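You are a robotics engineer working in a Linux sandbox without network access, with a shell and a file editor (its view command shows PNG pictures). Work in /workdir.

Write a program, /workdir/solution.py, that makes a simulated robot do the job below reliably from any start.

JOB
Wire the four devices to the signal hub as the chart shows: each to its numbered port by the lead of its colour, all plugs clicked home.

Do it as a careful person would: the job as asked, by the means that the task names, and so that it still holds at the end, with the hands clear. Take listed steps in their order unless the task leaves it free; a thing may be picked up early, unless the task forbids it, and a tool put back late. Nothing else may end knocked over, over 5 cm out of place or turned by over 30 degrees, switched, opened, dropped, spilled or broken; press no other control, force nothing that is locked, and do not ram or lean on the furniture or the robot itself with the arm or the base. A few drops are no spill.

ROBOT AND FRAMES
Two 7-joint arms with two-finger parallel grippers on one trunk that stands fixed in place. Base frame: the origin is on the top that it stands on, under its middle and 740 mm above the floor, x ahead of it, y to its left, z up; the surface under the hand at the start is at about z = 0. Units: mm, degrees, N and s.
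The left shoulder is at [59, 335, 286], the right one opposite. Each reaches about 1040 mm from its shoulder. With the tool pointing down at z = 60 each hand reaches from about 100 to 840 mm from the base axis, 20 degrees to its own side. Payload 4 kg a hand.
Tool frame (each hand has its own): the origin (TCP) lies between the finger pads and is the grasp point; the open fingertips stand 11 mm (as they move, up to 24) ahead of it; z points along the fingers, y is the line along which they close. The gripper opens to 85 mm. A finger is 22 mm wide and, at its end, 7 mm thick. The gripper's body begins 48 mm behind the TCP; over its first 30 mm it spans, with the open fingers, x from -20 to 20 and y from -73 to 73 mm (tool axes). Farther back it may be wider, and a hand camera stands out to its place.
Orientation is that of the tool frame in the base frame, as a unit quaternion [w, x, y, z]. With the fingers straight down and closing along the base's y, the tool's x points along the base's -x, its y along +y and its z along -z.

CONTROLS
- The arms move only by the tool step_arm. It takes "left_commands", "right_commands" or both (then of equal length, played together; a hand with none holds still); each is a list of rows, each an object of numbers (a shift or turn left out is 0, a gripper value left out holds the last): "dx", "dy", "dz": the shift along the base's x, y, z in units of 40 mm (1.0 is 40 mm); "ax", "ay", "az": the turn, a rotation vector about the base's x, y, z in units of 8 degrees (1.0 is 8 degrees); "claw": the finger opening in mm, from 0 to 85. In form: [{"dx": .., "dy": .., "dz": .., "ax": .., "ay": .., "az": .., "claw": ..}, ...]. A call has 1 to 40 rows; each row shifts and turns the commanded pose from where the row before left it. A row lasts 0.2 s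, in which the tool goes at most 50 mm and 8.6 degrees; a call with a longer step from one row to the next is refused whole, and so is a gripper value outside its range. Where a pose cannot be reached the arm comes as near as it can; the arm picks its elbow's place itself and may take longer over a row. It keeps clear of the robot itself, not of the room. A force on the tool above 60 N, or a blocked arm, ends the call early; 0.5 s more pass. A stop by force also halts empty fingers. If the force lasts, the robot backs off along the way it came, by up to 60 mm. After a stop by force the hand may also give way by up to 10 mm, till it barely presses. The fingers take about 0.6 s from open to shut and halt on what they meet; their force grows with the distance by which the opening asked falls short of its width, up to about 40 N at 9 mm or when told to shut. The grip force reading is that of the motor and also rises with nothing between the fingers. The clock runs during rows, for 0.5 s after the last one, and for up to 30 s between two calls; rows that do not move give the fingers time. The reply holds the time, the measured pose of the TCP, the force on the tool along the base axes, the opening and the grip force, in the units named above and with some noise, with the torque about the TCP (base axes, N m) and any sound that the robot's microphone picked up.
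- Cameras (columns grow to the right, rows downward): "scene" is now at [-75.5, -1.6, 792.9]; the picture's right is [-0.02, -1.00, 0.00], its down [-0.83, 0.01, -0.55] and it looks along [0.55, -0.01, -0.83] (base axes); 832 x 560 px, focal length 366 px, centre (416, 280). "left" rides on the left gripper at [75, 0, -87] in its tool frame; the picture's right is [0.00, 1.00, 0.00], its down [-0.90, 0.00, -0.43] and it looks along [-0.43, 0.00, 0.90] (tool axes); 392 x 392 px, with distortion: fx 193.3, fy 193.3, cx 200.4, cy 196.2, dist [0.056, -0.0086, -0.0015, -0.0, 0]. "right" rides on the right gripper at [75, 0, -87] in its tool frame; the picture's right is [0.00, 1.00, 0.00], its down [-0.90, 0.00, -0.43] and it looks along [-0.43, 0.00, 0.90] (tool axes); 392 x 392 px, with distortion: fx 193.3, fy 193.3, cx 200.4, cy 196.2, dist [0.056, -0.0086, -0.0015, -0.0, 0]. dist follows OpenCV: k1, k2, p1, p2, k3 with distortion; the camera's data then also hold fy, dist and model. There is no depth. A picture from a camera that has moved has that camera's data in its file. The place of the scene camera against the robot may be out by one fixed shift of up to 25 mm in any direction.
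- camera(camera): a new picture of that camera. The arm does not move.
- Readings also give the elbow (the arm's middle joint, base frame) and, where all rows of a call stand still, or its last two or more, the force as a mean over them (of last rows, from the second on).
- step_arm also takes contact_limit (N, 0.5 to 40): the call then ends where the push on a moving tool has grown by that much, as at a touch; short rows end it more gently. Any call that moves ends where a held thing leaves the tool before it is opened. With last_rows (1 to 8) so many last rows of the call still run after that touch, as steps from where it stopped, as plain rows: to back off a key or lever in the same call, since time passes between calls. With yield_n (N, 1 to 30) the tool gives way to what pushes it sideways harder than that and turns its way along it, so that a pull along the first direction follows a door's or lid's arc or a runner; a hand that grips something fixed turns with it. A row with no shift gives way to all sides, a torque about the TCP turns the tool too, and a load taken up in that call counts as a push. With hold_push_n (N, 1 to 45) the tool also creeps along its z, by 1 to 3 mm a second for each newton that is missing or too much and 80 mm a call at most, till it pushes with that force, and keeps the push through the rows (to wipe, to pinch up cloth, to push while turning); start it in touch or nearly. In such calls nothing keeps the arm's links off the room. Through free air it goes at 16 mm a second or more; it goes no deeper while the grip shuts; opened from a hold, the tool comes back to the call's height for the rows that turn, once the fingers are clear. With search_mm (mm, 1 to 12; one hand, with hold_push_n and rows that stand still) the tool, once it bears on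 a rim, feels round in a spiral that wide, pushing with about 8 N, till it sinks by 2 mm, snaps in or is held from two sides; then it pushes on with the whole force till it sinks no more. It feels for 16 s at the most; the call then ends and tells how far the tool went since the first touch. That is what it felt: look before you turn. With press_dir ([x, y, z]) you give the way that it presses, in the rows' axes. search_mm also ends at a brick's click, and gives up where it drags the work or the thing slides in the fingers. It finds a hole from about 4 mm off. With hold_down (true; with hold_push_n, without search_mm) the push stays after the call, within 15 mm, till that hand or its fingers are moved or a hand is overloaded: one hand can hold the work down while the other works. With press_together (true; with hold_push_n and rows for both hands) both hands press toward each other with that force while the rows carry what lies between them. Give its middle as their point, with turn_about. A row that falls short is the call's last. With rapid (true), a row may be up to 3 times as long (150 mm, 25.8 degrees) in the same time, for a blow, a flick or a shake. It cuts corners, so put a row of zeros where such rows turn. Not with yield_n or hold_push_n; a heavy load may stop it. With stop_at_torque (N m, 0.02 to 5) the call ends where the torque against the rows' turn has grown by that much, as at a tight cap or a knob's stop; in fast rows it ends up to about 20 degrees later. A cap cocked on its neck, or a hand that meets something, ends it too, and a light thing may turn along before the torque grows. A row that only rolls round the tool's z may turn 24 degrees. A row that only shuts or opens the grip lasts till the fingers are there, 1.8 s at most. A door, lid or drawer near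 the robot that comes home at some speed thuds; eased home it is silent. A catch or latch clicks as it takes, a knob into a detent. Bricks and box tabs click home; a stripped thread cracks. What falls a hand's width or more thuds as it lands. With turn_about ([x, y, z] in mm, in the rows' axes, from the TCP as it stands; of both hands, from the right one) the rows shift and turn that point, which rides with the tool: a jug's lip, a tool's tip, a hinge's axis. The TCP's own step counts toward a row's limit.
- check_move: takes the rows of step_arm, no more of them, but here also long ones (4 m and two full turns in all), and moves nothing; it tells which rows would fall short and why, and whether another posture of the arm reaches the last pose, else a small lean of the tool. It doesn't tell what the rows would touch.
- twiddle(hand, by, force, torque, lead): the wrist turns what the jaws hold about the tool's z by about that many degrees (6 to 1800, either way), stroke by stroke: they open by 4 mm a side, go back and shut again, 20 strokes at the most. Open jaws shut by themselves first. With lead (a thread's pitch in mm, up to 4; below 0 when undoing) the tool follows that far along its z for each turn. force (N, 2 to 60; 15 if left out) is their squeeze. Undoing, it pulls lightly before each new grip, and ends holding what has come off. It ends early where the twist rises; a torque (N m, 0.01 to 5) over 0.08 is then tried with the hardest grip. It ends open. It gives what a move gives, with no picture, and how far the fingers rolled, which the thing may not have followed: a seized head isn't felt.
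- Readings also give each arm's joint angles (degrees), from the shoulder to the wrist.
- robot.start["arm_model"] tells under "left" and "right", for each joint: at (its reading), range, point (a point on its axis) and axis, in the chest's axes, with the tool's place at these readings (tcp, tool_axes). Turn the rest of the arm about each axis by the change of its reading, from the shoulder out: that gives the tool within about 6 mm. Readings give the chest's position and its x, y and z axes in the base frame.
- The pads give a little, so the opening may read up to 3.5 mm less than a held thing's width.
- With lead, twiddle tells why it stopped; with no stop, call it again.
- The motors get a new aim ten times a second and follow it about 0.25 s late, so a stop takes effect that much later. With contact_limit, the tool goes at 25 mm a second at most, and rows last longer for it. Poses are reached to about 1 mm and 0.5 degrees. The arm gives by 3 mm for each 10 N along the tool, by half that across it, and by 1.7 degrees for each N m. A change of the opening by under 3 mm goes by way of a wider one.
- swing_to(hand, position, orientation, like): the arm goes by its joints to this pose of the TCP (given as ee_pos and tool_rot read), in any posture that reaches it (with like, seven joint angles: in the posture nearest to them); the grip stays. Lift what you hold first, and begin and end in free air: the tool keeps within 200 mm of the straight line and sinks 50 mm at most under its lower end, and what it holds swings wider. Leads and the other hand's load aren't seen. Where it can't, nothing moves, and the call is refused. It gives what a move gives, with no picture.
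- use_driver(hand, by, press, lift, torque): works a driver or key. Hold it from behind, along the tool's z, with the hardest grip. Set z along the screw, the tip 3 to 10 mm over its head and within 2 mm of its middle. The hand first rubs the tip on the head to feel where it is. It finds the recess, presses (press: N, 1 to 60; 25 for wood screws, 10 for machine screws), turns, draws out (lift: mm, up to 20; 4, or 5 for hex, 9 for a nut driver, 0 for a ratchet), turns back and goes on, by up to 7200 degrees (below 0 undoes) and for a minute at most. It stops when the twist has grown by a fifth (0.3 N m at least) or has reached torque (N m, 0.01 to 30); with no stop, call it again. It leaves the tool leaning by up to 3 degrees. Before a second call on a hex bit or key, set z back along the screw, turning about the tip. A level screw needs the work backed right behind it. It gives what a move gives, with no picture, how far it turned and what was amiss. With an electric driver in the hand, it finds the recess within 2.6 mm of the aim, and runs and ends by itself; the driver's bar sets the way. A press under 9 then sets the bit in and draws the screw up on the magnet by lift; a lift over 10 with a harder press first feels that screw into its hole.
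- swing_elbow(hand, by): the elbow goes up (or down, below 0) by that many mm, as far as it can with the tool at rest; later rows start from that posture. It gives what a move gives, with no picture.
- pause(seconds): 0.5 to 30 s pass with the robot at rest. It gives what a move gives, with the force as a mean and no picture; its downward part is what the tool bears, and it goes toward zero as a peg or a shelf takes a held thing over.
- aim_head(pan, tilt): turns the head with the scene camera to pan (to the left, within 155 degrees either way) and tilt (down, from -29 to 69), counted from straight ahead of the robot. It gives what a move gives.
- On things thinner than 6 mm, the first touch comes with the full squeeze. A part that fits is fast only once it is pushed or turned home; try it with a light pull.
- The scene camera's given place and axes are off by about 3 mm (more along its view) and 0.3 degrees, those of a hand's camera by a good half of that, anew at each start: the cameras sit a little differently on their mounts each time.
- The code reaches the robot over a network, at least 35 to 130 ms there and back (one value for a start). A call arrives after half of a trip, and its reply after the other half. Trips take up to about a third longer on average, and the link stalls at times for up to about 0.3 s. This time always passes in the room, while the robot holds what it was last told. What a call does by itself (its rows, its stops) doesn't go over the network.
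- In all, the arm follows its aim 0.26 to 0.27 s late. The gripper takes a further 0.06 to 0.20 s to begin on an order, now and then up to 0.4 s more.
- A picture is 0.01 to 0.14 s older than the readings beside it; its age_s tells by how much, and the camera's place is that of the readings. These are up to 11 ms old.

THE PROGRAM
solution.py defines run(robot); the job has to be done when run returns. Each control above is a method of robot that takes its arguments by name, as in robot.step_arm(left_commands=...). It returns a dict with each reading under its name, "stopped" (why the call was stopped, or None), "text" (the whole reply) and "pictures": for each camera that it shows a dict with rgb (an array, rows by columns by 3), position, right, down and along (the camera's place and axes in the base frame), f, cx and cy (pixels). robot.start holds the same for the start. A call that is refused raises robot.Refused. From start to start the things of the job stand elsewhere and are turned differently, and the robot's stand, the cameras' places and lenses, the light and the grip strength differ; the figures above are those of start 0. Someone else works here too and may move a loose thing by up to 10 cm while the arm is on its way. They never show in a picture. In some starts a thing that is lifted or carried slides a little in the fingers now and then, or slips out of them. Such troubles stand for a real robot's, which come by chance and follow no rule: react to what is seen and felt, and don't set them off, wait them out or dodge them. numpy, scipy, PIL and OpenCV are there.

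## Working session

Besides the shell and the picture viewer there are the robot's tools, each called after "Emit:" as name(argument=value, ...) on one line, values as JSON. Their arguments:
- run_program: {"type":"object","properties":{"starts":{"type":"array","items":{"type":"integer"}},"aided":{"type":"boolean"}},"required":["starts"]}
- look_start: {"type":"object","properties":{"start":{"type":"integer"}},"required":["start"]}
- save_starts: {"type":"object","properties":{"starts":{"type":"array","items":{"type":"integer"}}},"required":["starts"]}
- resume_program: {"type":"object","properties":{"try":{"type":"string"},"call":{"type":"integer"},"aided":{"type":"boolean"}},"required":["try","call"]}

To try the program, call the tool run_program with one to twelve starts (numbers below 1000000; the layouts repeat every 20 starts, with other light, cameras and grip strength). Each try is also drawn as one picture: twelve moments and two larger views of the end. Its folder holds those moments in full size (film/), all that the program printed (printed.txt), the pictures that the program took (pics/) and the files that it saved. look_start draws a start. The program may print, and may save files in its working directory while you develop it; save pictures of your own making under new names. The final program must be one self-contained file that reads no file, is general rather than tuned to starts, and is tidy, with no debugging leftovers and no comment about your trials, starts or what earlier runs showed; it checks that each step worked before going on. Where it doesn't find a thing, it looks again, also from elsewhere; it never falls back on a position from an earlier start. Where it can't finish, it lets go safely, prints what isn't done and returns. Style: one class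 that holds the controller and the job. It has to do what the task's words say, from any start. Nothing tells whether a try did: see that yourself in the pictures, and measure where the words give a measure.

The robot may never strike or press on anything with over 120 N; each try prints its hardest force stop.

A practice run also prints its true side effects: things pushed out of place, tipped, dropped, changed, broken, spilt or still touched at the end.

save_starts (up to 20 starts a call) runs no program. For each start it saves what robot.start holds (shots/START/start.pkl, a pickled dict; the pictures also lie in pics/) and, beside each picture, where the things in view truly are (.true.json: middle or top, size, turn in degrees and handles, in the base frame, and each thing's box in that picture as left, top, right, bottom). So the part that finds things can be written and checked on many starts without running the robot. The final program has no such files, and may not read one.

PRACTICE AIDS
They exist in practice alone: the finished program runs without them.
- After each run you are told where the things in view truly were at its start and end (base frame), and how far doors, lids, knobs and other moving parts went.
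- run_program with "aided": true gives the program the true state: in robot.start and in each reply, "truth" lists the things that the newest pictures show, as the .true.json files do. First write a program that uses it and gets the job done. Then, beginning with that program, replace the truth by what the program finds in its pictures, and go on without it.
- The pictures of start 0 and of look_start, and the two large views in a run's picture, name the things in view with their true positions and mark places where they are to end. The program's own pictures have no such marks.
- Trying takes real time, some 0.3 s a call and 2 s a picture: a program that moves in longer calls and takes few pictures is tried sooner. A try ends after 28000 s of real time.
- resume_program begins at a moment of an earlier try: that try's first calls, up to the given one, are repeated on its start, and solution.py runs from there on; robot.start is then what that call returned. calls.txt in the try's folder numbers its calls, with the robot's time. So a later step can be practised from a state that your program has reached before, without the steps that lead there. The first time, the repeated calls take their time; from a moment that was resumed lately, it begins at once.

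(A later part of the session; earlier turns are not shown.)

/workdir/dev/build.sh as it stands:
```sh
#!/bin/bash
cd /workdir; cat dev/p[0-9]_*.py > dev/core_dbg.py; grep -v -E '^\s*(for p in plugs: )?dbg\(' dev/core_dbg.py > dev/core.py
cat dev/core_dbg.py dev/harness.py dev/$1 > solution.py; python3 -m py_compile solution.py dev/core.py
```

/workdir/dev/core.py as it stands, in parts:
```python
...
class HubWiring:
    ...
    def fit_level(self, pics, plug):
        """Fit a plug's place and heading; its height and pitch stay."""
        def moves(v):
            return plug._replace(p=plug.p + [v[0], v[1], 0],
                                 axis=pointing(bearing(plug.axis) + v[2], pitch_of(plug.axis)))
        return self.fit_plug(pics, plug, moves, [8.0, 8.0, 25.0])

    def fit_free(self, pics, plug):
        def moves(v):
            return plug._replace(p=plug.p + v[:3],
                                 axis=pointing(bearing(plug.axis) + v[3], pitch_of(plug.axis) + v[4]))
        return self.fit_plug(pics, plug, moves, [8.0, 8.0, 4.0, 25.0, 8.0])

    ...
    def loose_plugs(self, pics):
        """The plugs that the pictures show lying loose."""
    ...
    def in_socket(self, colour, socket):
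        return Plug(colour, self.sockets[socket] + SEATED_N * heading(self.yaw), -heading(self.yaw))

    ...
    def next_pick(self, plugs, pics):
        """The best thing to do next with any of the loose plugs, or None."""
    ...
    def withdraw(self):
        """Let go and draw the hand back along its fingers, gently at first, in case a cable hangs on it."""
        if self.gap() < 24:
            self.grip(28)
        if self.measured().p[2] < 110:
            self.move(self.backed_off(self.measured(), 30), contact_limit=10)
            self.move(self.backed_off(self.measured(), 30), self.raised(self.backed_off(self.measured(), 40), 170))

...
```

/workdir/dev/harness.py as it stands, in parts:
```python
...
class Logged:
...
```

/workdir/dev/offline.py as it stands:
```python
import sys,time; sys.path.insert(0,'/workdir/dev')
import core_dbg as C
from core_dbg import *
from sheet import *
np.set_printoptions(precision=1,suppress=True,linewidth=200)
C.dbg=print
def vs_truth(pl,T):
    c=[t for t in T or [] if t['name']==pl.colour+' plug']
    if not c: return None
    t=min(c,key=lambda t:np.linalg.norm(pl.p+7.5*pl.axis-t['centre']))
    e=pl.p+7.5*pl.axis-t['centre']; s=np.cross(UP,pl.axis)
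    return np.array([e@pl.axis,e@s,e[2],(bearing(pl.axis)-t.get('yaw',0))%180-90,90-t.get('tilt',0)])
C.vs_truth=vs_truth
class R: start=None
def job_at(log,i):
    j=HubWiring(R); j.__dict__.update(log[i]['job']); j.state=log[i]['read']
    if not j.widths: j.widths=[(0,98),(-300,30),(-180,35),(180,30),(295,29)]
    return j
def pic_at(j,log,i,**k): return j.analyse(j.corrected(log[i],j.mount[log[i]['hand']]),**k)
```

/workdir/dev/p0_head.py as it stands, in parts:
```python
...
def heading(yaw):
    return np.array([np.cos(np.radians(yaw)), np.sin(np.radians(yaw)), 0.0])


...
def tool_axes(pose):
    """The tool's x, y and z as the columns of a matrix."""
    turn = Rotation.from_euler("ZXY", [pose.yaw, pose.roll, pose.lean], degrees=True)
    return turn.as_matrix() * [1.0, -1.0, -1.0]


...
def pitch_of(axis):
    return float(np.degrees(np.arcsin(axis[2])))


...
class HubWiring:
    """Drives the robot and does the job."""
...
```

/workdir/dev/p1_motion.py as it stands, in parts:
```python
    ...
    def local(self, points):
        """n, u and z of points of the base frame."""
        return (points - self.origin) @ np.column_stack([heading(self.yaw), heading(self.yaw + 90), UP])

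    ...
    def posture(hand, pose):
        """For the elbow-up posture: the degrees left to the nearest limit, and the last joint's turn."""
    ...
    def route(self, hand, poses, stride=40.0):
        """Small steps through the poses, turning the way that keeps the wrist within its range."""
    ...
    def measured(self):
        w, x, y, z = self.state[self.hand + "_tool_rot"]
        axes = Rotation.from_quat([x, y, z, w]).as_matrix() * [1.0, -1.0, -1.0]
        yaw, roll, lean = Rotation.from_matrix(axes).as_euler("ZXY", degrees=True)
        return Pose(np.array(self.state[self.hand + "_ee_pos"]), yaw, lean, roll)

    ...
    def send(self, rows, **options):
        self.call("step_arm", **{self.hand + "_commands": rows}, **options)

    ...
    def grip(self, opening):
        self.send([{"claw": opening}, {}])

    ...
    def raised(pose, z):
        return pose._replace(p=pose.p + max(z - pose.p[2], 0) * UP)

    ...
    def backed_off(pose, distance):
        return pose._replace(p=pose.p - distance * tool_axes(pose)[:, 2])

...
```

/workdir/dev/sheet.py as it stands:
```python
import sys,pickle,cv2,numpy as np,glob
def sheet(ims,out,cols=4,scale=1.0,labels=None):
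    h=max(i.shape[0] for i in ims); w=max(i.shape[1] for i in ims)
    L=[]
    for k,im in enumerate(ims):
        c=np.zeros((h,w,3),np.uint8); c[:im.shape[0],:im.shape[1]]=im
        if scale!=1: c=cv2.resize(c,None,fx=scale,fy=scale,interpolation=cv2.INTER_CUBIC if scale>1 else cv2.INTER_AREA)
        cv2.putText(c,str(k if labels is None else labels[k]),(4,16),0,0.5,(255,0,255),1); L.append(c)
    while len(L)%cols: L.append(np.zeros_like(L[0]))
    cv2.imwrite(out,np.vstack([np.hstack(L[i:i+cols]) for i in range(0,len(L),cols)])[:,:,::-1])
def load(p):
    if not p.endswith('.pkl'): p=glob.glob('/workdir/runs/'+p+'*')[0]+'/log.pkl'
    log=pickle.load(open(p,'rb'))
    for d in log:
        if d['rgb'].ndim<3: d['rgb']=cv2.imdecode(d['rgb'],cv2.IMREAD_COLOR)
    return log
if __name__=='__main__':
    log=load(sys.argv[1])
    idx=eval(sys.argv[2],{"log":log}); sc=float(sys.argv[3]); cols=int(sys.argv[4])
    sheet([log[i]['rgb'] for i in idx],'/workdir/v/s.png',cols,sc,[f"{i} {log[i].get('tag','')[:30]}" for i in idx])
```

```bash
cd /workdir && awk '/PICK red \[101/{f=1} f{print} /PICK yellow \[137/{exit}' runs/008_start16/dbg.txt | cut -c1-190 | tail -28; python3 dev/sheet.py 008_start16 "[i for i,d in enumerate(log) if d['tag'].startswith('look_over')][:32]" 0.62 6
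```

```text
  plug yellow [137.  -7.   8.] 116 0 0.89 [-0.2  0.9  0.   0.   0. ]
  plug yellow [ 99. -25.   8.] 117 0 0.88 [-0.6  0.8  0.   0.7  0. ]
  plug green [  77. -179.    8.] 57 0 0.85 [-1.   0.7  0.   1.2  0. ]
  plug green [  42. -157.    8.] 58 0 0.84 [-1.2  0.8  0.   2.2  0. ]
  plug blue [190.  88.   8.] -82 0 0.89 [ 1.  -1.5  0.  -0.1  0. ]
  plug blue [150.  83.   8.] -90 0 0.87 [ 1.3 -0.8  0.   0.4  0. ]
   option green [  42. -157.    8.] 7 None 0.0 None
   option blue [150.  83.   8.] 5 None 4.0 1.7
PICK blue [150.  83.   8.] to 5 [ 22. 180.  45.] 5.7 left 14 0 32
  #113 t196 step_ l go/approach/handle p[151, 101, 88] q[6, 44, -19, 90, 0, 43, -109] F[-0.4, 0.1, 0.3] g45.8  
replan False
MISS
  #114 t198 step_ l withdraw p[150, 107, 115] q[5, 41, -19, 89, -1, 47, -109] F[0.1, 0.0, -0.4] g45.8  
  #115 t200 step_ l withdraw p[148, 117, 173] q[3, 36, -21, 86, -2, 55, -109] F[-0.3, 0.2, -0.2] g45.8  
  #116 t203 step_ l go/look_over_table p[139, 128, 192] q[2, 42, -37, 75, 22, 75, -39] F[0.0, -0.3, -0.4] g85.4  
  [pic 27] #117 look_over_table 
  #118 t205 step_ l go/look_over_table p[138, -127, 194] q[36, 64, -32, 25, 25, 98, -50] F[0.1, 0.4, -0.2] g85.4  
  [pic 28] #119 look_over_table 
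  plug yellow [137.  -7.   8.] 116 0 0.89 [-0.3  0.5  0.  -0.2  0. ]
  plug yellow [100. -26.   8.] 116 0 0.88 [-1.2  0.4  0.   0.3  0. ]
  plug green [  78. -179.    8.] 57 0 0.86 [-0.8  0.3  0.   1.1  0. ]
  plug green [  43. -156.    8.] 57 0 0.85 [-0.7  0.5  0.   1.5  0. ]
  plug blue [190.  87.   8.] -81 0 0.89 [ 1.1 -1.2  0.   0.6  0. ]
  plug blue [150.  82.   8.] -90 0 0.87 [ 1.3 -0.7  0.  -0.3  0. ]
   option green [  43. -156.    8.] 7 None 0.0 None
   option yellow [137.  -7.   8.] 0 None 7.8 0.7
   option blue [150.  82.   8.] 5 None 8.0 1.7
PICK yellow [137.  -7.   8.] to 0 [ 22. -68.  45.] 8.5 right 20 0 32
```

View /workdir/v/s.png

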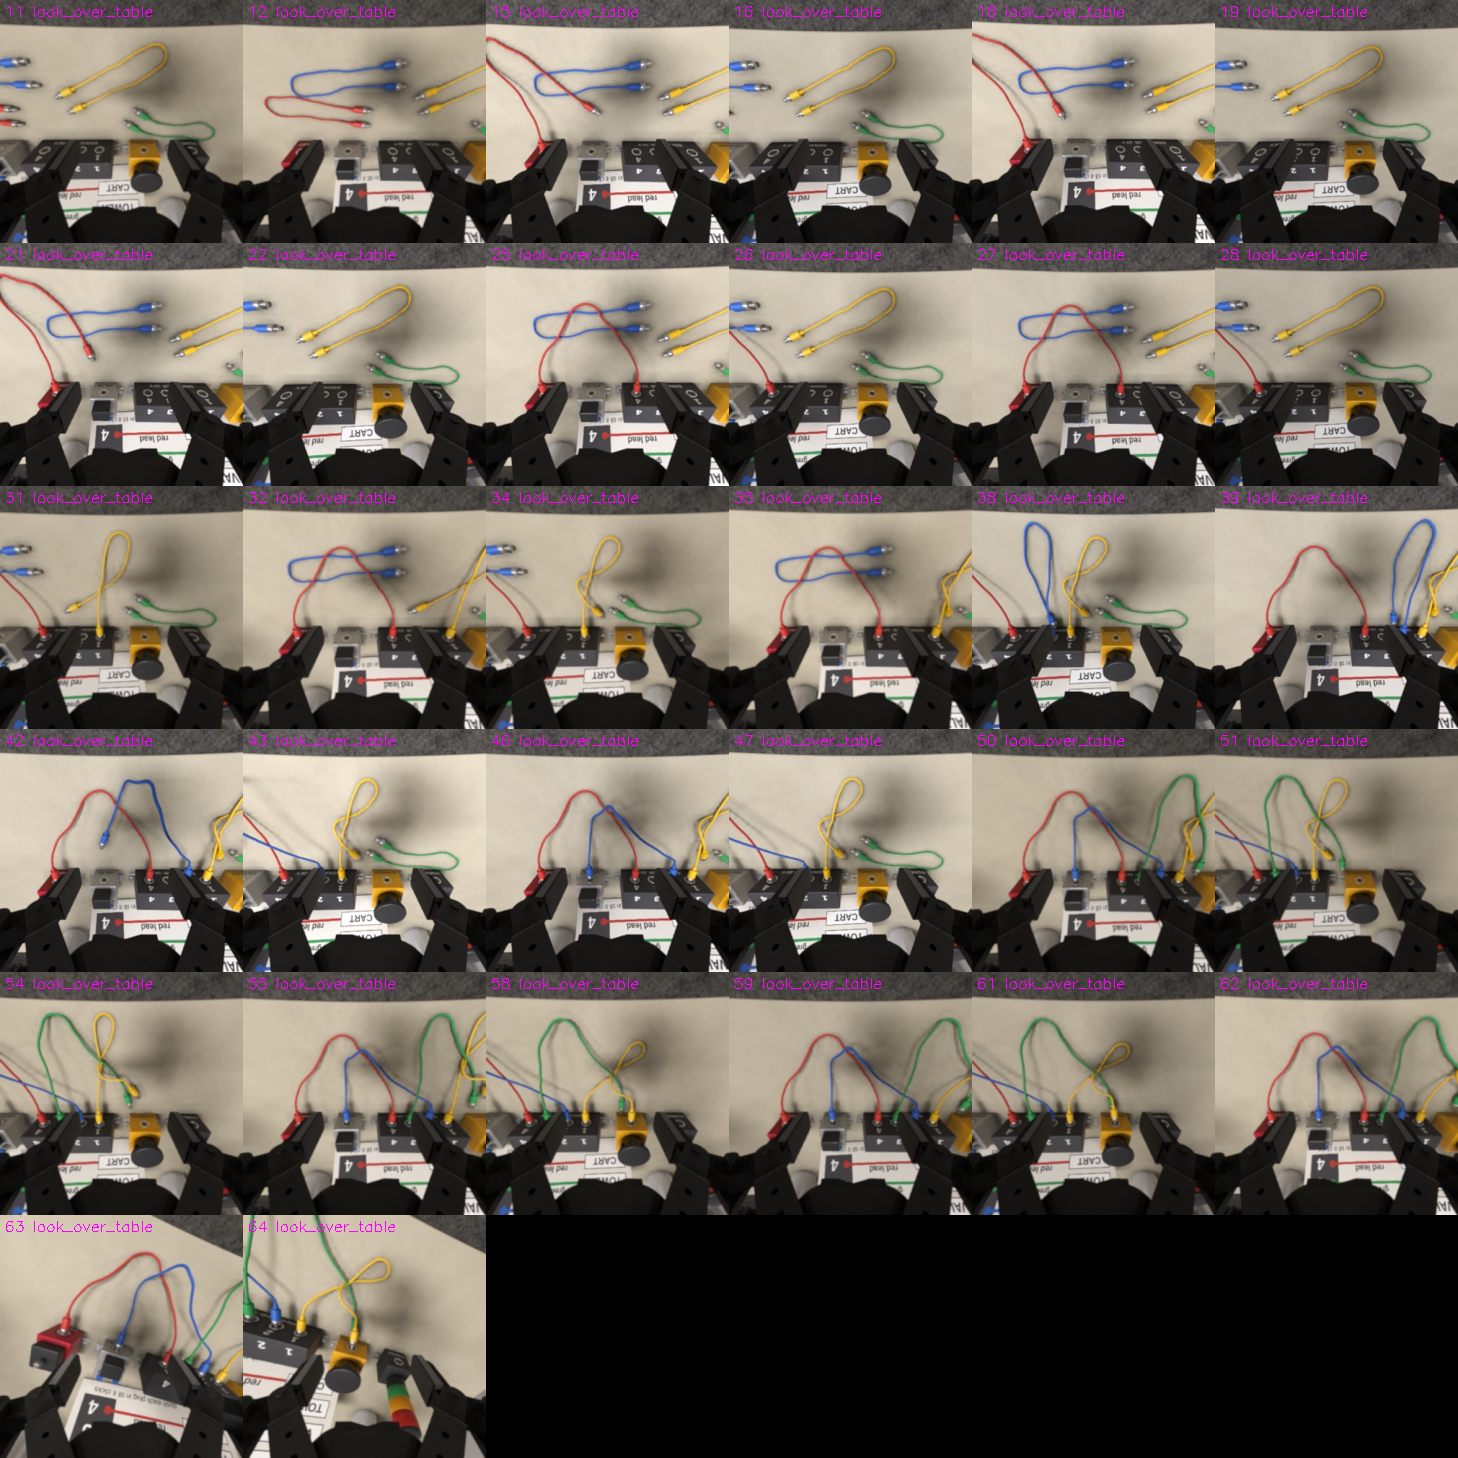

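```bash
cd /workdir && python3 dev/sheet.py 008_start18 "[i for i,d in enumerate(log) if d['tag'].startswith(('look_over','check'))][:30]" 0.62 6; awk '/PICK green \[  76/{f=1} f{print} /socket 4/{if(f)exit}' runs/008_start18/dbg.txt | cut -c1-190 | head -24
```

```text
PICK green [  76. -195.    8.] to 2 [22. 23. 44.] 4.7 right 14 0 32
  #217 t371 step_ r go/approach/handle p[98, -194, 96] q[16, 62, -16, 45, 19, 87, 17] F[-0.2, 0.0, -0.2] g46.3  
  [pic 49] #218 look_again/handle 
refit 0.89 [-2.2 -0.   0. ] [ 2.8 -0.6 -3.  47.4 14. ]
replan (np.float64(3.5), 14, 0, 32)
  #219 t373 step_ r grasp/handle p[86, -194, 54] q[15, 64, -16, 51, 19, 81, 16] F[0.4, -0.2, -0.5] g32.2  
  #220 t374 step_ r settle/grasp/handle p[86, -193, 54] q[16, 63, -16, 52, 19, 80, 15] F[-0.2, -0.4, -0.1] g32.2  
  #221 t376 step_ r grasp/handle p[78, -193, 26] q[15, 64, -15, 55, 20, 76, 15] F[0.2, -0.2, 0.5] g32.2  
arrival 1.0
  #222 t377 step_ r grip/grasp/handle p[79, -193, 27] q[15, 64, -15, 55, 20, 76, 15] F[-1.1, 0.6, 0.6] g15.5  
  #223 t379 step_ r carry/handle p[86, -193, 56] q[16, 63, -15, 52, 19, 80, 16] F[-1.6, 0.0, -0.7] g15.5  
  #224 t382 step_ r carry/handle p[50, 22, 64] q[30, 52, -18, 78, 16, 67, -6] F[0.5, 0.5, 0.1] g15.5 pop 
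  [pic 50] #225 unshifted/handle 
held [ 0.4 -0.  19.6] 13.9 edge -0.75 truth [ 2.7  0.1 -3.1 38.1 12. ]
  #226 t383 step_ r settle/plug_in/handle p[44, 22, 64] q[30, 51, -18, 79, 16, 67, -6] F[-0.7, -0.9, 0.6] g15.5  
  #227 t385 step_ r nudge/plug_in/handle p[32, 22, 67] q[29, 49, -18, 82, 16, 65, -6] F[-0.1, 0.1, 3.3] g15.5  stopped in row 7 (right hand): CONTACT l
touch depth 6.4
  #228 t387 step_ r nudge/push_home/plug_in/handle p[27, 22, 67] q[29, 48, -18, 85, 16, 62, -7] F[1.6, 1.4, -1.8] g15.5  stopped in row 6 (right hand): CONTACT l
  #229 t390 step_ r nudge/push_home/plug_in/handle p[25, 22, 70] q[28, 44, -19, 93, 16, 53, -8] F[1.3, 1.7, -0.2] g15.5  stopped in row 11 (right hand): the arm was blocked (hand on somethin
  #230 t391 step_ r nudge/push_home/plug_in/handle p[26, 22, 70] q[28, 44, -18, 92, 16, 53, -8] F[1.1, 1.1, -0.1] g15.5  stopped in row 3 (right hand): CONTACT l
tug True 0.9 ['pop']
end depth 10.2
  #231 t392 step_ r grip/withdraw p[26, 22, 71] q[27, 44, -19, 93, 16, 52, -8] F[-0.6, 1.0, -0.2] g28.4  
  #232 t394 step_ r withdraw p[28, 22, 100] q[27, 41, -19, 91, 15, 57, -7] F[0.0, 0.3, -0.1] g28.4  
```

View /workdir/v/s.png

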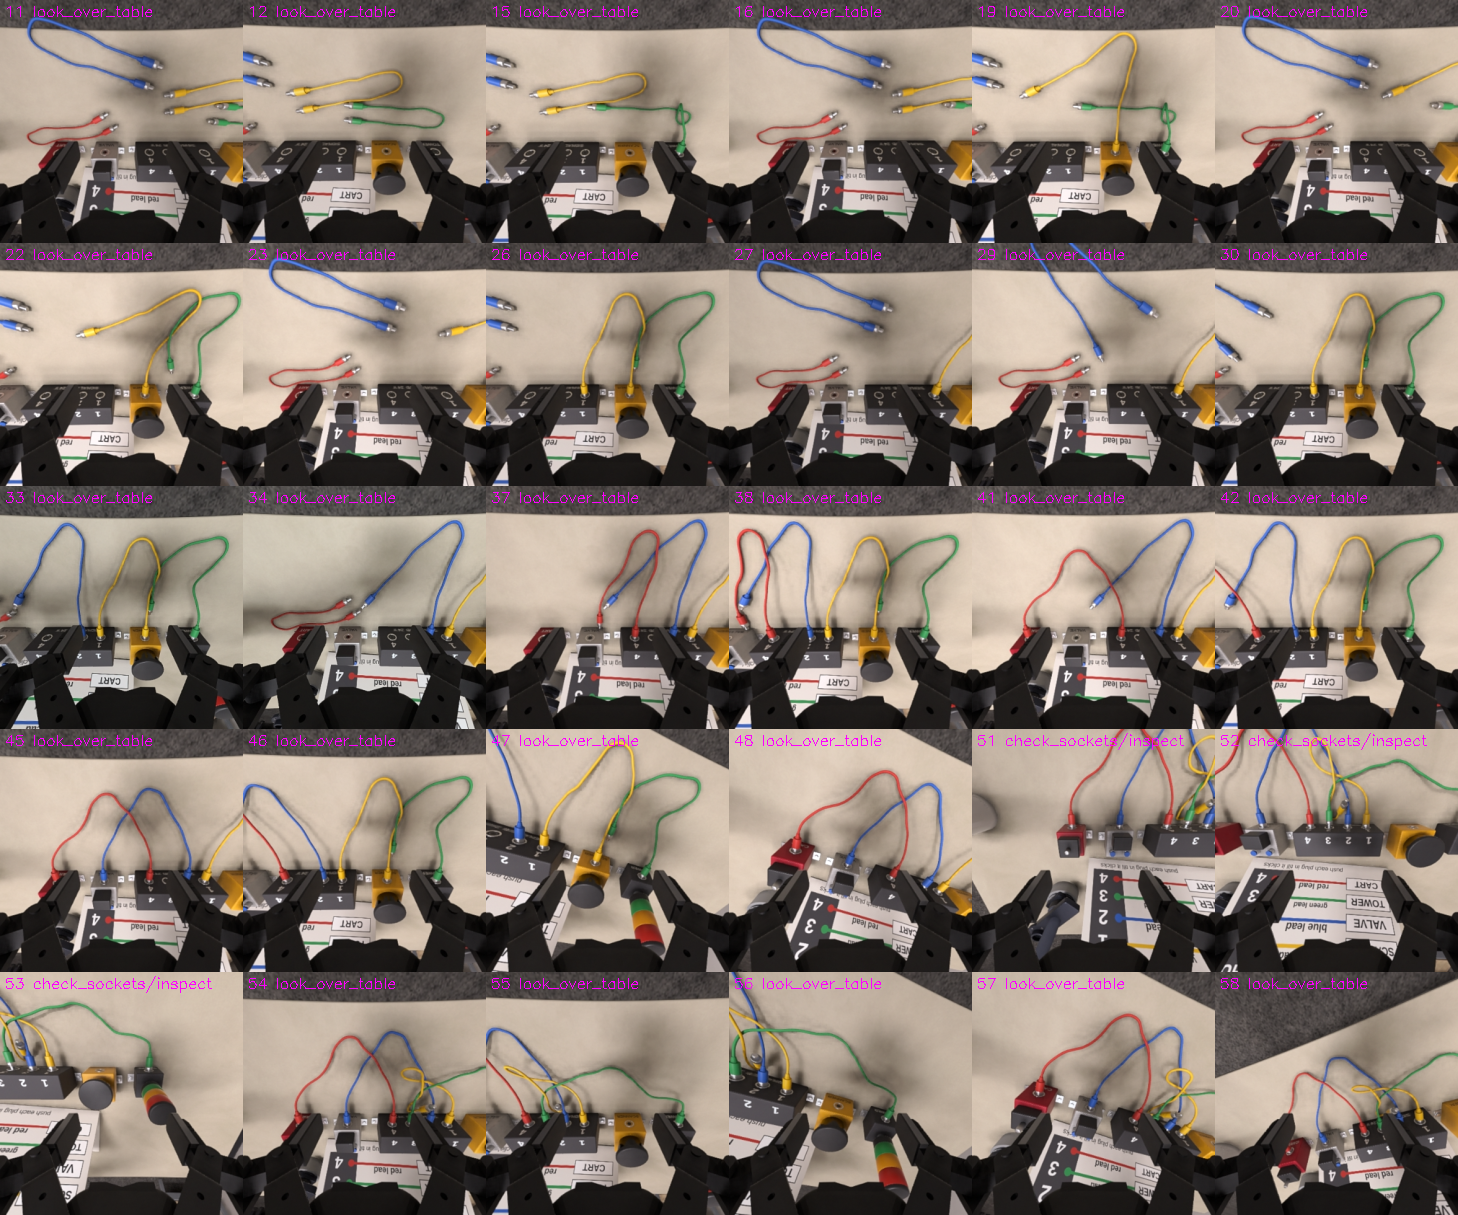

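```bash
cd /workdir && ls runs/008_start16 | head; sed -n 110,116p runs/008_start16/calls.txt | cut -c1-400; grep -n -B12 "#113 " runs/008_start16/dbg.txt | grep "#" | cut -c1-200; cat > /tmp/e4.py <<'E'
import sys,re; sys.path.insert(0,'/workdir/dev')
from offline import *
C.dbg=lambda *a:None
log=load('008_start16')
j=job_at(log,26); j.hand=log[26]['hand']; j.misses=[]
pics=[pic_at(j,log,i) for i in (25,26)]
pl=j.loose_plugs(pics); pk=j.next_pick(pl,pics)
near=j.backed_off(pk.pose,70)
print(j.measured(), pk.hand, near, j.local(near.p))
for s in j.route('left',[j.measured(),j.raised(near,170),near]): print(np.round(j.local(s.p)),round(s.yaw),round(s.lean),np.round(j.posture('left',s)))
E
python3 /tmp/e4.py
```

```text
calls.txt
dbg.txt
film
film.png
log.pkl
pics
printed.txt
solution.py
110 188.4 s camera
111 190.8 s step_arm
112 190.9 s camera
113 196.4 s step_arm
114 198.4 s step_arm
115 199.6 s step_arm
116 203.1 s step_arm
182-  [pic 25] #110 look_over_table 
183-  #111 t191 step_ l go/look_over_table p[141, -131, 195] q[38, 65, -28, 22, 21, 99, -48] F[-0.6, 0.2, 0.4] g85.0  
184-  [pic 26] #112 look_over_table 
194:  #113 t196 step_ l go/approach/handle p[151, 101, 88] q[6, 44, -19, 90, 0, 43, -109] F[-0.4, 0.1, 0.3] g45.8  
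Pose(p=array([ 541.8, -131.8,  195.4]), yaw=np.float64(0.22392599326456455), lean=np.float64(5.043572473810213), roll=np.float64(0.12456834775550207)) left Pose(p=array([550.1,  97.8,  94.9]), yaw=90.35536825495743, lean=14, roll=0) [149.6  98.2  94.9]
[ 142. -114.  193.] 7 6 [16. 48.]
[142. -96. 191.] 14 6 [19. 53.]
[143. -78. 190.] 21 7 [22. 58.]
[144. -61. 188.] 28 8 [24. 63.]
[144. -43. 186.] 35 8 [26. 67.]
[145. -25. 184.] 42 9 [28. 71.]
[146.  -8. 182.] 49 10 [30. 76.]
[146.  10. 180.] 56 11 [32. 80.]
[147.  28. 178.] 63 11 [34. 84.]
[148.  45. 176.] 70 12 [36. 88.]
[148.  63. 174.] 76 13 [38. 92.]
[149.  81. 172.] 83 13 [37. 96.]
[150.  98. 170.] 90 14 [ 35. 100.]
[150.  98. 132.] 90 14 [36. 98.]
[150.  98.  95.] 90 14 [35. 95.]
```

```bash
cd /workdir && cat > /tmp/e5.py <<'E'
import sys,re; sys.path.insert(0,'/workdir/dev')
from offline import *
C.dbg=lambda *a:None
for run in ('008_start16','008_start18'):
    log=load(run)
    for i,d in enumerate(log):
        if not d['tag'].startswith('look_again'): continue
        k=i-1
        while log[k-1]['tag'].startswith('look_over') and i-k<6 and log[k]['call']-log[k-1]['call']<4: k-=1
        j=job_at(log,i); j.hand=d['hand']
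        pics=[pic_at(j,log,m) for m in range(k,i)]; close=pic_at(j,log,i)
        pose=j.measured(); aim=pose.p+85*tool_axes(pose)[:,2]
        pl=min(j.loose_plugs(pics),key=lambda p:np.linalg.norm(p.p-aim))
        T=min([t for t in d['truth'] if t['name']==pl.colour+' plug'],key=lambda t:np.linalg.norm(np.array(t['centre'])-pl.p))
        a=j.fit_level([close],j.fit_level([close],pl))
        b=j.fit_free(pics+[close],j.fit_free(pics+[close],a))
        c=lambda p:np.round(j.local(p.p+7.5*p.axis)-j.local(np.array(T['centre'])),1)
        print(run[-2:],i,len(pics),pl.colour,'true z',T['centre'][2],'tilt',90-T.get('tilt',90),'| level',round(pitch_of(a.axis)),c(a),round(a.match,2),'| free',round(pitch_of(b.axis),1),round(b.p[2],1),c(b),round(b.match,2))
print(T)
E
python3 /tmp/e5.py
```

```text
16 13 2 red true z 8.0 tilt 0 | level 0 [-0.1 -0.7  0. ] 0.92 | free 5.9 7.1 [-0.2 -1.4 -0.1] 0.89
16 17 2 red true z 8.0 tilt 0 | level 0 [-0.5 -0.9  0. ] 0.91 | free 4.4 8.4 [-0.4 -0.7  1. ] 0.91
16 20 2 red true z 8.0 tilt 0 | level 0 [-0.4 -0.5  0. ] 0.92 | free 6.2 7.9 [-0.3 -0.6  0.8] 0.92
16 23 2 red true z 8.0 tilt 0 | level 0 [-1.1 -0.7  0. ] 0.92 | free 6.5 7.6 [-1.3 -0.8  0.5] 0.91
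16 29 2 yellow true z 8.0 tilt 0 | level 0 [-0.3  0.8  0. ] 0.91 | free 5.4 9.1 [ 0.2 -0.6  1.8] 0.89
16 33 2 yellow true z 8.0 tilt 0 | level 0 [-0.7  0.2  0. ] 0.9 | free 6.4 8.7 [-0.  -0.9  1.6] 0.9
16 36 2 blue true z 8.0 tilt 0 | level 0 [-0.8 -0.6  0. ] 0.93 | free 2.3 7.2 [-0.5 -1.  -0.5] 0.9
16 40 2 blue true z 8.0 tilt 0 | level 0 [-2.1 -0.7  0. ] 0.9 | free 11.4 10.1 [-0.7 -0.5  3.6] 0.87
16 44 2 blue true z 10.0 tilt 7 | level 0 [-3.5  1.1 -2. ] 0.92 | free 10.2 8.7 [-2.5  0.6  0.1] 0.91
16 48 2 green true z 8.0 tilt 0 | level 0 [-0.4  1.4  0. ] 0.9 | free 8.0 7.8 [-0.3  0.9  0.8] 0.89
16 52 2 yellow true z 13.0 tilt 22 | level -10 [-1.2 -2.2 -0.8] 0.82 | free -11.0 14.8 [ 0.4 -0.8  0.3] 0.76
16 56 2 yellow true z 12.0 tilt 18 | level -6 [ 0.2 -1.8  1.8] 0.85 | free -14.1 15.9 [ 1.2 -0.9  2.1] 0.86
16 60 2 green true z 10.0 tilt 7 | level -7 [2.7 0.9 1.2] 0.56 | free 0.3 13.0 [1.2 1.  3.1] 0.72
16 72 2 yellow true z 41.0 tilt -9 | level 18 [ 12.4   1.7 -18.3] 0.61 | free 12.0 26.7 [ 16.4   2.5 -12.7] 0.51
16 75 2 yellow true z 41.0 tilt -9 | level 20 [  5.7   0.6 -18.2] 0.58 | free 29.1 37.9 [18.6  2.1  0.6] 0.52
16 79 2 green true z 8.0 tilt 0 | level 0 [ 0.6 -0.4  0. ] 0.89 | free 11.1 8.4 [ 0.9 -0.2  1.9] 0.89
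16 83 2 yellow true z 18.0 tilt 33 | level -26 [-2.2 -0.3  0.5] 0.84 | free -30.8 21.7 [-2.   0.5 -0.2] 0.8
16 86 2 yellow true z 17.0 tilt 32 | level -15 [5.2 1.2 7.7] 0.74 | free -13.5 26.8 [4.1 1.7 8. ] 0.69
16 93 2 yellow true z 8.0 tilt 0 | level 0 [ 6.4 -3.3  0. ] 0.55 | free -18.6 10.6 [ 9.9 -2.9  0.2] 0.47
16 96 2 yellow true z 8.0 tilt 0 | level 0 [ 0.1 -0.5  0. ] 0.9 | free 3.1 8.5 [ 0.8 -0.3  0.9] 0.9
16 100 2 yellow true z 12.0 tilt 18 | level 0 [-4.2  2.9 -4. ] 0.84 | free -6.6 14.4 [-0.1 -0.7  1.6] 0.86
16 107 2 yellow true z 11.0 tilt 11 | level -11 [-1.4 -1.1 -1.1] 0.91 | free -7.9 12.2 [-0.2 -0.9  0.2] 0.9
18 13 2 green true z 8.0 tilt 0 | level 0 [ 0.9 -0.7  0. ] 0.92 | free -2.9 8.0 [ 0.6 -0.2 -0.4] 0.86
18 17 2 yellow true z 8.0 tilt 0 | level 0 [ 1.1 -1.4  0. ] 0.91 | free 3.6 8.4 [ 1.1 -1.5  0.8] 0.89
18 21 2 green true z 8.0 tilt 0 | level 0 [ 0.9 -0.4  0. ] 0.92 | free -0.5 7.6 [ 0.7  0.5 -0.5] 0.87
18 24 2 yellow true z 8.0 tilt 0 | level 0 [ 1.6 -1.1  0. ] 0.91 | free 1.8 8.1 [ 1.1 -0.5  0.4] 0.87
18 28 2 blue true z 8.0 tilt 0 | level 0 [-0.4  0.3  0. ] 0.93 | free 4.6 7.0 [-0.3 -0.3 -0.4] 0.89
18 31 2 blue true z 8.0 tilt 0 | level 0 [0.6 1.2 0. ] 0.92 | free 1.5 7.2 [ 0.2  0.4 -0.6] 0.91
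18 35 2 red true z 8.0 tilt 0 | level 0 [-0.5  0.   0. ] 0.92 | free 1.0 8.0 [-0.3  0.1  0.1] 0.88
18 39 2 red true z 8.0 tilt 0 | level 0 [0.3 0.  0. ] 0.92 | free 2.5 7.9 [ 0.4 -0.   0.3] 0.91
18 43 2 blue true z 8.0 tilt 0 | level 0 [ 0.5 -0.1  0. ] 0.92 | free 6.8 7.4 [-0.1  0.5  0.3] 0.88
18 49 4 green true z 11.0 tilt 14 | level 0 [-2.8  0.6 -3. ] 0.89 | free 0.5 14.0 [1.8 0.6 3.1] 0.82
18 65 2 yellow true z 11.0 tilt 13 | level 3 [-0.7  2.7  3.7] 0.74 | free -5.2 12.8 [0.3 2.1 1.1] 0.75
18 68 2 yellow true z 10.0 tilt 10 | level 0 [-0.9 -3.2 -2. ] 0.77 | free 0.7 11.8 [0.2 1.5 1.9] 0.76
18 71 2 yellow true z 10.0 tilt 10 | level 0 [-0.3 -5.  -2. ] 0.78 | free 1.1 12.8 [0.7 1.1 3. ] 0.77
18 83 2 yellow true z 10.0 tilt 10 | level -9 [-1.6 -0.3 -0.1] 0.81 | free -8.3 9.1 [ 0.1 -0.3 -2. ] 0.69
{'name': 'yellow plug', 'centre': [583.0, -55.0, 10.0], 'size': [16.0, 16.0, 53.0], 'yaw': -71.0, 'tilt': 80, 'foot_top_z': [-4.0, 25.0]}
```

```bash
cd /workdir && awk '/PICK blue \[ 97/{f=1} f{print} /end depth/{if(f)exit}' runs/008_start16/dbg.txt | cut -c1-230 | tail -14;  awk '/PICK yellow \[  78/{f=1} f{print} /end depth/{if(f)exit}' runs/008_start16/dbg.txt | cut -c1-230 | tail -12; awk '/PICK yellow \[ 118/{f=1} f{print} /socket 4/{if(f)exit}' runs/008_start16/dbg.txt | cut -c1-230 | tail -24 | head -14
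```

```text
  #210 t361 step_ l grip/grasp/handle p[102, 174, 27] q[5, 59, -30, 77, 25, 72, -16] F[-0.4, 0.1, 0.2] g15.7  
  #211 t363 step_ l carry/handle p[109, 171, 55] q[5, 57, -30, 74, 24, 76, -15] F[0.3, 0.5, -0.5] g15.7  
  #212 t365 step_ l carry/handle p[53, 178, 62] q[1, 50, -28, 89, 15, 65, -32] F[-0.6, 0.8, -0.1] g15.7  
  [pic 45] #213 unshifted/handle 
held [ 0.4 -0.  19.6] 20.1 edge 0.25 truth [ 3.3 -0.2 -2.1 -5.7  7. ]
  #214 t366 step_ l settle/plug_in/handle p[46, 181, 65] q[0, 49, -28, 91, 14, 64, -31] F[-0.1, -0.1, -1.1] g15.7  
  #215 t367 step_ l settle/plug_in/handle p[47, 179, 65] q[0, 49, -28, 90, 14, 64, -32] F[-0.4, -0.2, 0.2] g15.7  
  #216 t369 step_ l nudge/plug_in/handle p[32, 180, 65] q[0, 47, -28, 94, 14, 62, -32] F[-0.4, 0.3, -0.3] g15.7  stopped in row 7 (left hand): CONTACT li
touch depth 7.8
  #217 t371 step_ l nudge/push_home/plug_in/handle p[29, 181, 66] q[0, 46, -28, 96, 14, 59, -33] F[-0.8, 0.1, -0.8] g15.7  stopped in row 6 (left hand): CONTACT li
  #218 t373 step_ l nudge/push_home/plug_in/handle p[27, 181, 68] q[0, 43, -27, 100, 14, 55, -34] F[2.1, -0.7, -1.1] g15.7  stopped in row 8 (left hand): CONTACT li
  #219 t374 step_ l nudge/push_home/plug_in/handle p[28, 181, 67] q[0, 44, -27, 99, 14, 55, -34] F[-0.8, -0.4, 0.4] g15.7  stopped in row 3 (left hand): CONTACT li
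tug True 0.5 []
end depth 10.7
held [ 1.7 -0.  17.8] 39.8 edge 3.25 truth [-0.2 -0.2  2.6  7.4  7. ]
  #281 t478 step_ r settle/plug_in/handle p[51, -180, 61] q[13, 60, -3, 69, -7, 90, -13] F[1.0, -0.3, -1.1] g15.4  
  #282 t479 step_ r settle/plug_in/handle p[50, -180, 60] q[13, 60, -3, 69, -7, 90, -12] F[0.8, 0.6, -0.3] g15.4  
  #283 t481 step_ r nudge/plug_in/handle p[44, -180, 61] q[13, 59, -3, 71, -7, 88, -12] F[0.6, -0.3, -0.4] g15.4  stopped in row 4 (right hand): CONTACT l
touch depth 1.0
  #284 t486 step_ r plug_in/handle p[36, -180, 67] q[13, 56, -3, 76, -7, 84, -13] F[1.2, 0.4, -1.4] g15.4  stopped in row 5 (right hand): it sank and bears again, or is held from two sides; the commanded pose is now t
search 7.9 ['chest axes: [[1.0, 0.0, 0.0], [0.0, 1.0, 0.0], [0.0, 0.0, 1.0]]', 'head pan, tilt: [0.1, 55.0]', 'stopped in row 5 (right hand): it sank and bears again, or is held from two sides; the commanded pose is now the measur
  #285 t488 step_ r nudge/push_home/plug_in/handle p[35, -180, 68] q[13, 54, -3, 79, -7, 81, -13] F[2.0, -0.5, -2.0] g15.4  stopped in row 5 (right hand): CONTACT l
  #286 t491 step_ r nudge/push_home/plug_in/handle p[32, -181, 69] q[13, 50, -3, 85, -7, 74, -13] F[1.3, 0.3, -3.4] g15.4  stopped in row 11 (right hand): CONTACT 
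  #287 t492 step_ r nudge/push_home/plug_in/handle p[32, -181, 68] q[13, 50, -3, 84, -7, 74, -13] F[0.6, -0.3, -1.2] g15.4  stopped in row 3 (right hand): CONTACT l
tug True 0.5 []
end depth 9.5
  #535 t892 step_ r grip/grasp/handle p[123, -138, 30] q[9, 53, -8, 81, -11, 59, -45] F[0.1, 0.0, -0.1] g15.6  
  #536 t894 step_ r carry/handle p[131, -144, 59] q[8, 51, -7, 79, -11, 63, -46] F[0.6, 0.3, -0.6] g15.6  
  #537 t897 step_ r carry/handle p[52, -69, 65] q[19, 51, -15, 80, 2, 67, -31] F[0.1, -0.1, -0.3] g15.6  
  [pic 101] #538 unshifted/handle 
held [ 0.2  0.  23.2] 19.8 edge 2.0 truth [ 5.5  0.1 -3.8 -4.7 18. ]
  #539 t898 step_ r settle/plug_in/handle p[49, -68, 66] q[20, 51, -15, 80, 2, 67, -32] F[-0.5, -0.2, -0.2] g15.6  
  #540 t900 step_ r settle/plug_in/handle p[49, -68, 68] q[20, 50, -15, 81, 1, 67, -31] F[1.3, -0.6, 0.1] g15.6  
  #541 t902 step_ r nudge/plug_in/handle p[32, -67, 71] q[20, 49, -15, 84, 1, 65, -32] F[1.0, 1.8, 1.5] g15.6  stopped in row 7 (right hand): CONTACT l
touch depth 9.8
  #542 t903 step_ r nudge/push_home/plug_in/handle p[29, -68, 71] q[20, 47, -15, 87, 1, 62, -33] F[-1.1, 1.2, -1.1] g15.6  stopped in row 6 (right hand): CONTACT l
  #543 t906 step_ r nudge/push_home/plug_in/handle p[27, -69, 73] q[21, 44, -14, 92, 1, 56, -34] F[1.3, 0.6, -1.7] g15.6  stopped in row 10 (right hand): CONTACT 
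  #544 t907 step_ r nudge/push_home/plug_in/handle p[28, -69, 73] q[21, 44, -14, 91, 1, 57, -34] F[1.1, 1.2, 0.5] g15.6  stopped in row 3 (right hand): CONTACT l
tug True 0.9 []
end depth 12.0
```

```bash
cd /workdir && cat > dev/t3.py <<'E'
def run(robot):
    r=Logged(robot); j=HubWiring(r); r.job=j
    log=pickle.load(open('/workdir/runs/008_start16/log.pkl','rb'))
    import os
    hand='left' if robot.start['left_finger_gap']<20 else 'right'
    i,sock,col=(45,5,'blue') if hand=='left' else (57,6,'yellow')
    j.__dict__.update(log[i]['job']); j.hand=hand
    goal=j.in_socket(col,sock)
    def show(tag):
        m=j.measured(); print(tag,np.round(j.local(m.p),1),round(m.lean,1),round(m.yaw-j.yaw,1),j.state[hand+'_contact_force'],j.state.get('heard'),(j.state.get('stopped') or '')[:60],round(j.state['time'],1))
    show('start')
    V=VARIANT
    if V==2:
        for k in range(3):
            j.send([{}]*8,hold_push_n=20,yield_n=2,press_dir=goal.axis.tolist()); show('yield')
            if 'snap' in j.sounds: break
    if V==3:
        for tilt in (0,4,4,4,4,-20,-4):
            turn=heading(j.yaw+90)*tilt/8/4
            j.send([dict(ax=turn[0],ay=turn[1])]*4+[{}],hold_push_n=20,press_dir=goal.axis.tolist(),turn_about=(j.sockets[sock]-j.measured().p).tolist()); show(f'tilt {tilt}')
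            if 'snap' in j.sounds: break
    j.grip(28); j.withdraw()
E
sed -i 's/VARIANT$/3/' dev/t3.py; dev/build.sh t3.py
```

```text
(no output)
```

Emit:
resume_program(try="008_start16", call=216)

```text
start 16: the program ran to its end; ended at 378 s after 5 calls; force stops 0; side effects: none; picture: runs/009_start16/film.png
truly, at the start (base frame, mm): yellow lead middle [571.0, -124.0, 3.0]; yellow plug middle [497.0, -18.0, 8.0], turned -154.0 degrees; yellow plug middle [535.0, 0.0, 8.0], turned -154.0 degrees; green lead middle [429.0, -280.0, 3.0]; green plug middle [448.0, -150.0, 8.0], turned -34.0 degrees; green plug middle [483.0, -173.0, 8.0], turned -34.0 degrees; blue lead middle [559.0, 205.0, 3.0]; blue plug middle [551.0, 76.0, 8.0], turned -2.0 degrees; blue plug middle [593.0, 81.0, 8.0], turned 8.0 degrees; red lead middle [494.0, 274.0, 3.0]; red plug middle [456.0, 150.0, 8.0], turned 171.0 degrees; red plug middle [496.0, 146.0, 8.0], turned -7.0 degrees; wiring chart middle [188.0, 18.0, 133.0], turned 95.0 degrees
truly, at the end (base frame, mm): yellow lead middle [540.0, -94.0, 15.0]; yellow plug middle [454.0, -101.0, 14.0], turned -118.0 degrees; yellow plug middle [415.0, -68.0, 44.0], turned 60.0 degrees; green lead middle [429.0, -280.0, 3.0]; green plug middle [448.0, -150.0, 8.0], turned -34.0 degrees; green plug middle [483.0, -173.0, 8.0], turned -34.0 degrees; blue lead middle [517.0, 107.0, 52.0]; blue plug middle [415.0, 180.0, 46.0], turned -88.0 degrees; blue plug middle [420.0, -21.0, 45.0], turned 114.0 degrees; red lead middle [527.0, 180.0, 23.0]; red plug middle [415.0, 295.0, 45.0], turned -92.0 degrees; red plug middle [415.0, 68.0, 45.0], turned 92.0 degrees; wiring chart middle [188.0,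 18.0, 133.0], turned 95.0 degrees
start [ 32.  180.5  65.3] 19.8 0.3 [0.6, -0.6, -1.8] None stopped in row 7 (left hand): the force on the tool changed  369.4
tilt 0 [ 28.9 180.7  66.1] 18.3 0.5 [16.9, 1.5, -4.4] None  371.0
tilt 4 [ 25.7 180.7  63. ] 22.8 0.3 [15.3, 0.6, -4.5] snap  372.6
```

```bash
cd /workdir && cat > /tmp/e6.py <<'E'
import sys,re; sys.path.insert(0,'/workdir/dev')
from offline import *
log=load('008_start16')
last=None
for i,d in enumerate(log):
    if i<36: continue
    for t in d['truth'] or []:
        if t['name']=='blue plug' and abs(t['centre'][1]+22)<6 and t['centre'][2]>35:
            s=(t['centre'],t['yaw'],t.get('tilt'))
            if s!=last: print(i,d['call'],d['tag'],s)
            last=s
E
python3 /tmp/e6.py; awk '/PICK blue \[191/{f=1} f{print} /PICK blue \[ 97/{exit}' runs/008_start16/dbg.txt | grep -E "#|depth|tug" | cut -c1-200 | sed -n 9,40p;  awk '/PRESS blue 1/{f=1} f{print} /tug/{if(f)exit}' runs/008_start16/dbg.txt | cut -c1-200
```

```text
37 172 unshifted/handle ([438.0, -26.0, 44.0], 83.0, 90)
38 182 look_over_table ([415.0, -22.0, 45.0], 98.0, 90)
41 193 unshifted/handle ([418.0, -18.0, 46.0], 39.0, 88)
42 201 look_over_table ([420.0, -21.0, 45.0], 106.0, 90)
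45 213 unshifted/handle ([420.0, -21.0, 45.0], 113.0, 91)
46 224 look_over_table ([420.0, -21.0, 45.0], 114.0, 91)
49 238 unshifted/handle ([420.0, -21.0, 44.0], 145.0, 92)
50 248 look_over_table ([420.0, -22.0, 44.0], 149.0, 92)
53 260 unshifted/handle ([420.0, -22.0, 44.0], 150.0, 92)
54 268 look_over_table ([420.0, -22.0, 44.0], 150.0, 93)
58 292 look_over_table ([420.0, -22.0, 44.0], 151.0, 93)
70 358 look_over_table ([415.0, -22.0, 45.0], 51.0, 89)
76 379 unshifted/handle ([415.0, -22.0, 45.0], 52.0, 89)
77 395 look_over_table ([415.0, -22.0, 45.0], 57.0, 90)
80 407 unshifted/handle ([415.0, -22.0, 45.0], 83.0, 90)
81 417 look_over_table ([415.0, -22.0, 45.0], 86.0, 90)
84 434 look_over_table ([415.0, -22.0, 45.0], 91.0, 90)
87 446 unshifted/handle ([415.0, -22.0, 45.0], 95.0, 90)
88 462 check_sockets/inspect ([415.0, -22.0, 45.0], 97.0, 90)
91 492 look_over_table ([415.0, -22.0, 45.0], 106.0, 90)
94 505 look_over_table ([415.0, -22.0, 45.0], 108.0, 90)
102 549 check_sockets/inspect ([415.0, -22.0, 45.0], 109.0, 90)
105 566 look_over_table ([415.0, -22.0, 45.0], 110.0, 90)
108 577 unshifted/handle ([415.0, -22.0, 45.0], 112.0, 90)
  #169 t297 step_ l grip/grasp/handle p[190, 94, 28] q[6, 52, -14, 88, -14, 34, -101] F[-0.7, 0.0, 0.1] g16.1  
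  #170 t299 step_ l carry/handle p[190, 106, 56] q[4, 48, -14, 88, -14, 38, -101] F[-0.5, 0.0, -0.9] g16.1  
  #171 t304 step_ l carry/handle p[50, -25, 64] q[22, 60, -30, 66, 13, 75, -48] F[0.2, -0.7, -0.1] g16.1  
  [pic 37] #172 unshifted/handle 
  #173 t305 step_ l settle/plug_in/handle p[47, -23, 65] q[21, 59, -31, 67, 13, 74, -47] F[0.8, 0.2, -0.8] g16.1  
  #174 t306 step_ l settle/plug_in/handle p[45, -22, 64] q[21, 59, -31, 68, 13, 74, -47] F[0.2, -0.2, 0.2] g16.1  
  #175 t308 step_ l nudge/plug_in/handle p[32, -22, 63] q[21, 58, -31, 71, 13, 72, -48] F[-1.9, 0.6, -1.0] g16.1  stopped in row 6 (left hand): CONTACT li
touch depth 8.0
  #176 t310 step_ l nudge/push_home/plug_in/handle p[26, -21, 65] q[22, 56, -30, 75, 13, 68, -49] F[0.2, -0.8, 0.9] g16.1 snap stopped in row 7 (left hand): CONTACT li
  #177 t311 step_ l nudge/push_home/plug_in/handle p[26, -21, 65] q[22, 56, -30, 75, 12, 68, -49] F[0.1, 0.2, 0.2] g16.1  stopped in row 3 (left hand): CONTACT li
tug True 0.2 ['snap']
end depth 13.5
  #178 t312 step_ l grip/withdraw p[26, -21, 65] q[22, 56, -30, 75, 12, 68, -49] F[0.5, 0.7, -0.7] g28.3  
  #179 t314 step_ l withdraw p[35, -20, 95] q[21, 54, -30, 72, 12, 72, -49] F[0.0, 0.3, -0.2] g28.3  
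  #180 t316 step_ l withdraw p[49, -19, 170] q[21, 50, -31, 64, 10, 84, -48] F[0.8, -0.5, 0.3] g28.3  
  #181 t317 step_ l go/look_over_table p[139, -130, 189] q[38, 63, -24, 25, 17, 97, -48] F[0.5, -0.1, 0.0] g85.2  
  [pic 38] #182 look_over_table 
  #183 t320 step_ l go/look_over_table p[137, 130, 190] q[6, 40, -29, 75, 17, 73, -35] F[-0.3, 0.5, -0.2] g85.2  
  [pic 39] #184 look_over_table 
  #185 t324 step_ l go/approach/handle p[78, -4, 90] q[17, 61, -28, 59, 5, 83, -50] F[0.3, -0.6, 0.2] g46.0  
  [pic 40] #186 look_again/handle 
  #187 t326 step_ l grasp/handle p[59, -6, 53] q[17, 62, -28, 66, 5, 74, -51] F[0.2, 0.0, 0.5] g32.5  
  #188 t327 step_ l settle/grasp/handle p[59, -5, 53] q[17, 62, -28, 66, 4, 74, -51] F[1.5, -0.5, 0.7] g32.5  
  #189 t329 step_ l grasp/handle p[48, -7, 27] q[17, 63, -27, 69, 5, 70, -50] F[0.7, -0.5, 0.8] g32.5  
  #190 t330 step_ l grip/grasp/handle p[50, -9, 28] q[17, 63, -27, 68, 5, 70, -51] F[2.3, -2.2, 0.9] g16.1  
  #191 t332 step_ l carry/handle p[57, -6, 51] q[17, 62, -27, 66, 4, 74, -50] F[-2.2, -4.7, -4.4] g16.1  
  #192 t335 step_ l carry/handle p[67, 183, 68] q[0, 55, -29, 79, 13, 76, -29] F[-0.3, -4.2, 0.1] g16.1  
  [pic 41] #193 unshifted/handle 
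  #194 t338 step_ l carry/handle p[80, 184, 94] q[0, 54, -29, 75, 12, 81, -28] F[-0.3, -3.3, -1.1] g16.1  
  #195 t339 step_ l carry/handle p[125, 180, 50] q[2, 63, -28, 63, 15, 84, -26] F[0.0, -1.6, 2.4] g15.5  
  #196 t340 step_ l nudge/put_down/handle p[126, 179, 47] q[2, 63, -27, 63, 15, 84, -26] F[-1.0, -0.9, 0.0] g15.5  stopped in row 3 (left hand): CONTACT li
  #197 t342 step_ l grip/withdraw p[125, 181, 47] q[2, 63, -27, 63, 15, 84, -26] F[0.0, -0.8, 0.9] g28.2  
PRESS blue 1 (0.0, 'left', Pose(p=array([433.1, -22.9,  58.9]), yaw=0.037298277140322966, lean=20, roll=0), 32)
  #345 t585 step_ l go/approach/press_in/inspect p[53, -24, 120] q[26, 53, -20, 64, 3, 80, -42] F[-0.2, -0.4, -0.2] g46.0  
  #346 t586 step_ l grasp/press_in/inspect p[43, -22, 88] q[26, 55, -20, 68, 3, 75, -42] F[0.2, 0.2, -0.1] g31.9  
  #347 t588 step_ l settle/grasp/press_in/inspect p[42, -23, 85] q[26, 54, -20, 69, 3, 74, -42] F[0.2, -0.4, 0.4] g31.9  
  #348 t589 step_ l settle/grasp/press_in/inspect p[43, -23, 85] q[26, 55, -20, 68, 3, 75, -42] F[0.8, -0.2, 0.1] g31.9  
  #349 t590 step_ l grasp/press_in/inspect p[32, -22, 58] q[27, 56, -19, 72, 4, 70, -42] F[0.4, 0.2, -0.1] g31.9  
arrival 0.9
  #350 t592 step_ l grip/grasp/press_in/inspect p[32, -22, 58] q[27, 56, -19, 72, 4, 70, -42] F[0.2, 0.8, 0.8] g15.9  
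  #351 t594 step_ l nudge/push_home/press_in/inspect p[26, -21, 60] q[27, 53, -19, 76, 3, 66, -43] F[1.2, 0.6, 0.5] g15.9  stopped in row 7 (left hand): CONTACT li
  #352 t596 step_ l nudge/push_home/press_in/inspect p[26, -21, 61] q[28, 51, -18, 80, 4, 61, -44] F[0.8, -0.7, -0.2] g15.9  stopped in row 8 (left hand): CONTACT li
  #353 t597 step_ l nudge/push_home/press_in/inspect p[26, -21, 61] q[28, 51, -18, 79, 4, 62, -44] F[0.8, -1.5, 0.6] g15.9  stopped in row 3 (left hand): CONTACT li
tug True 0.5 []
```

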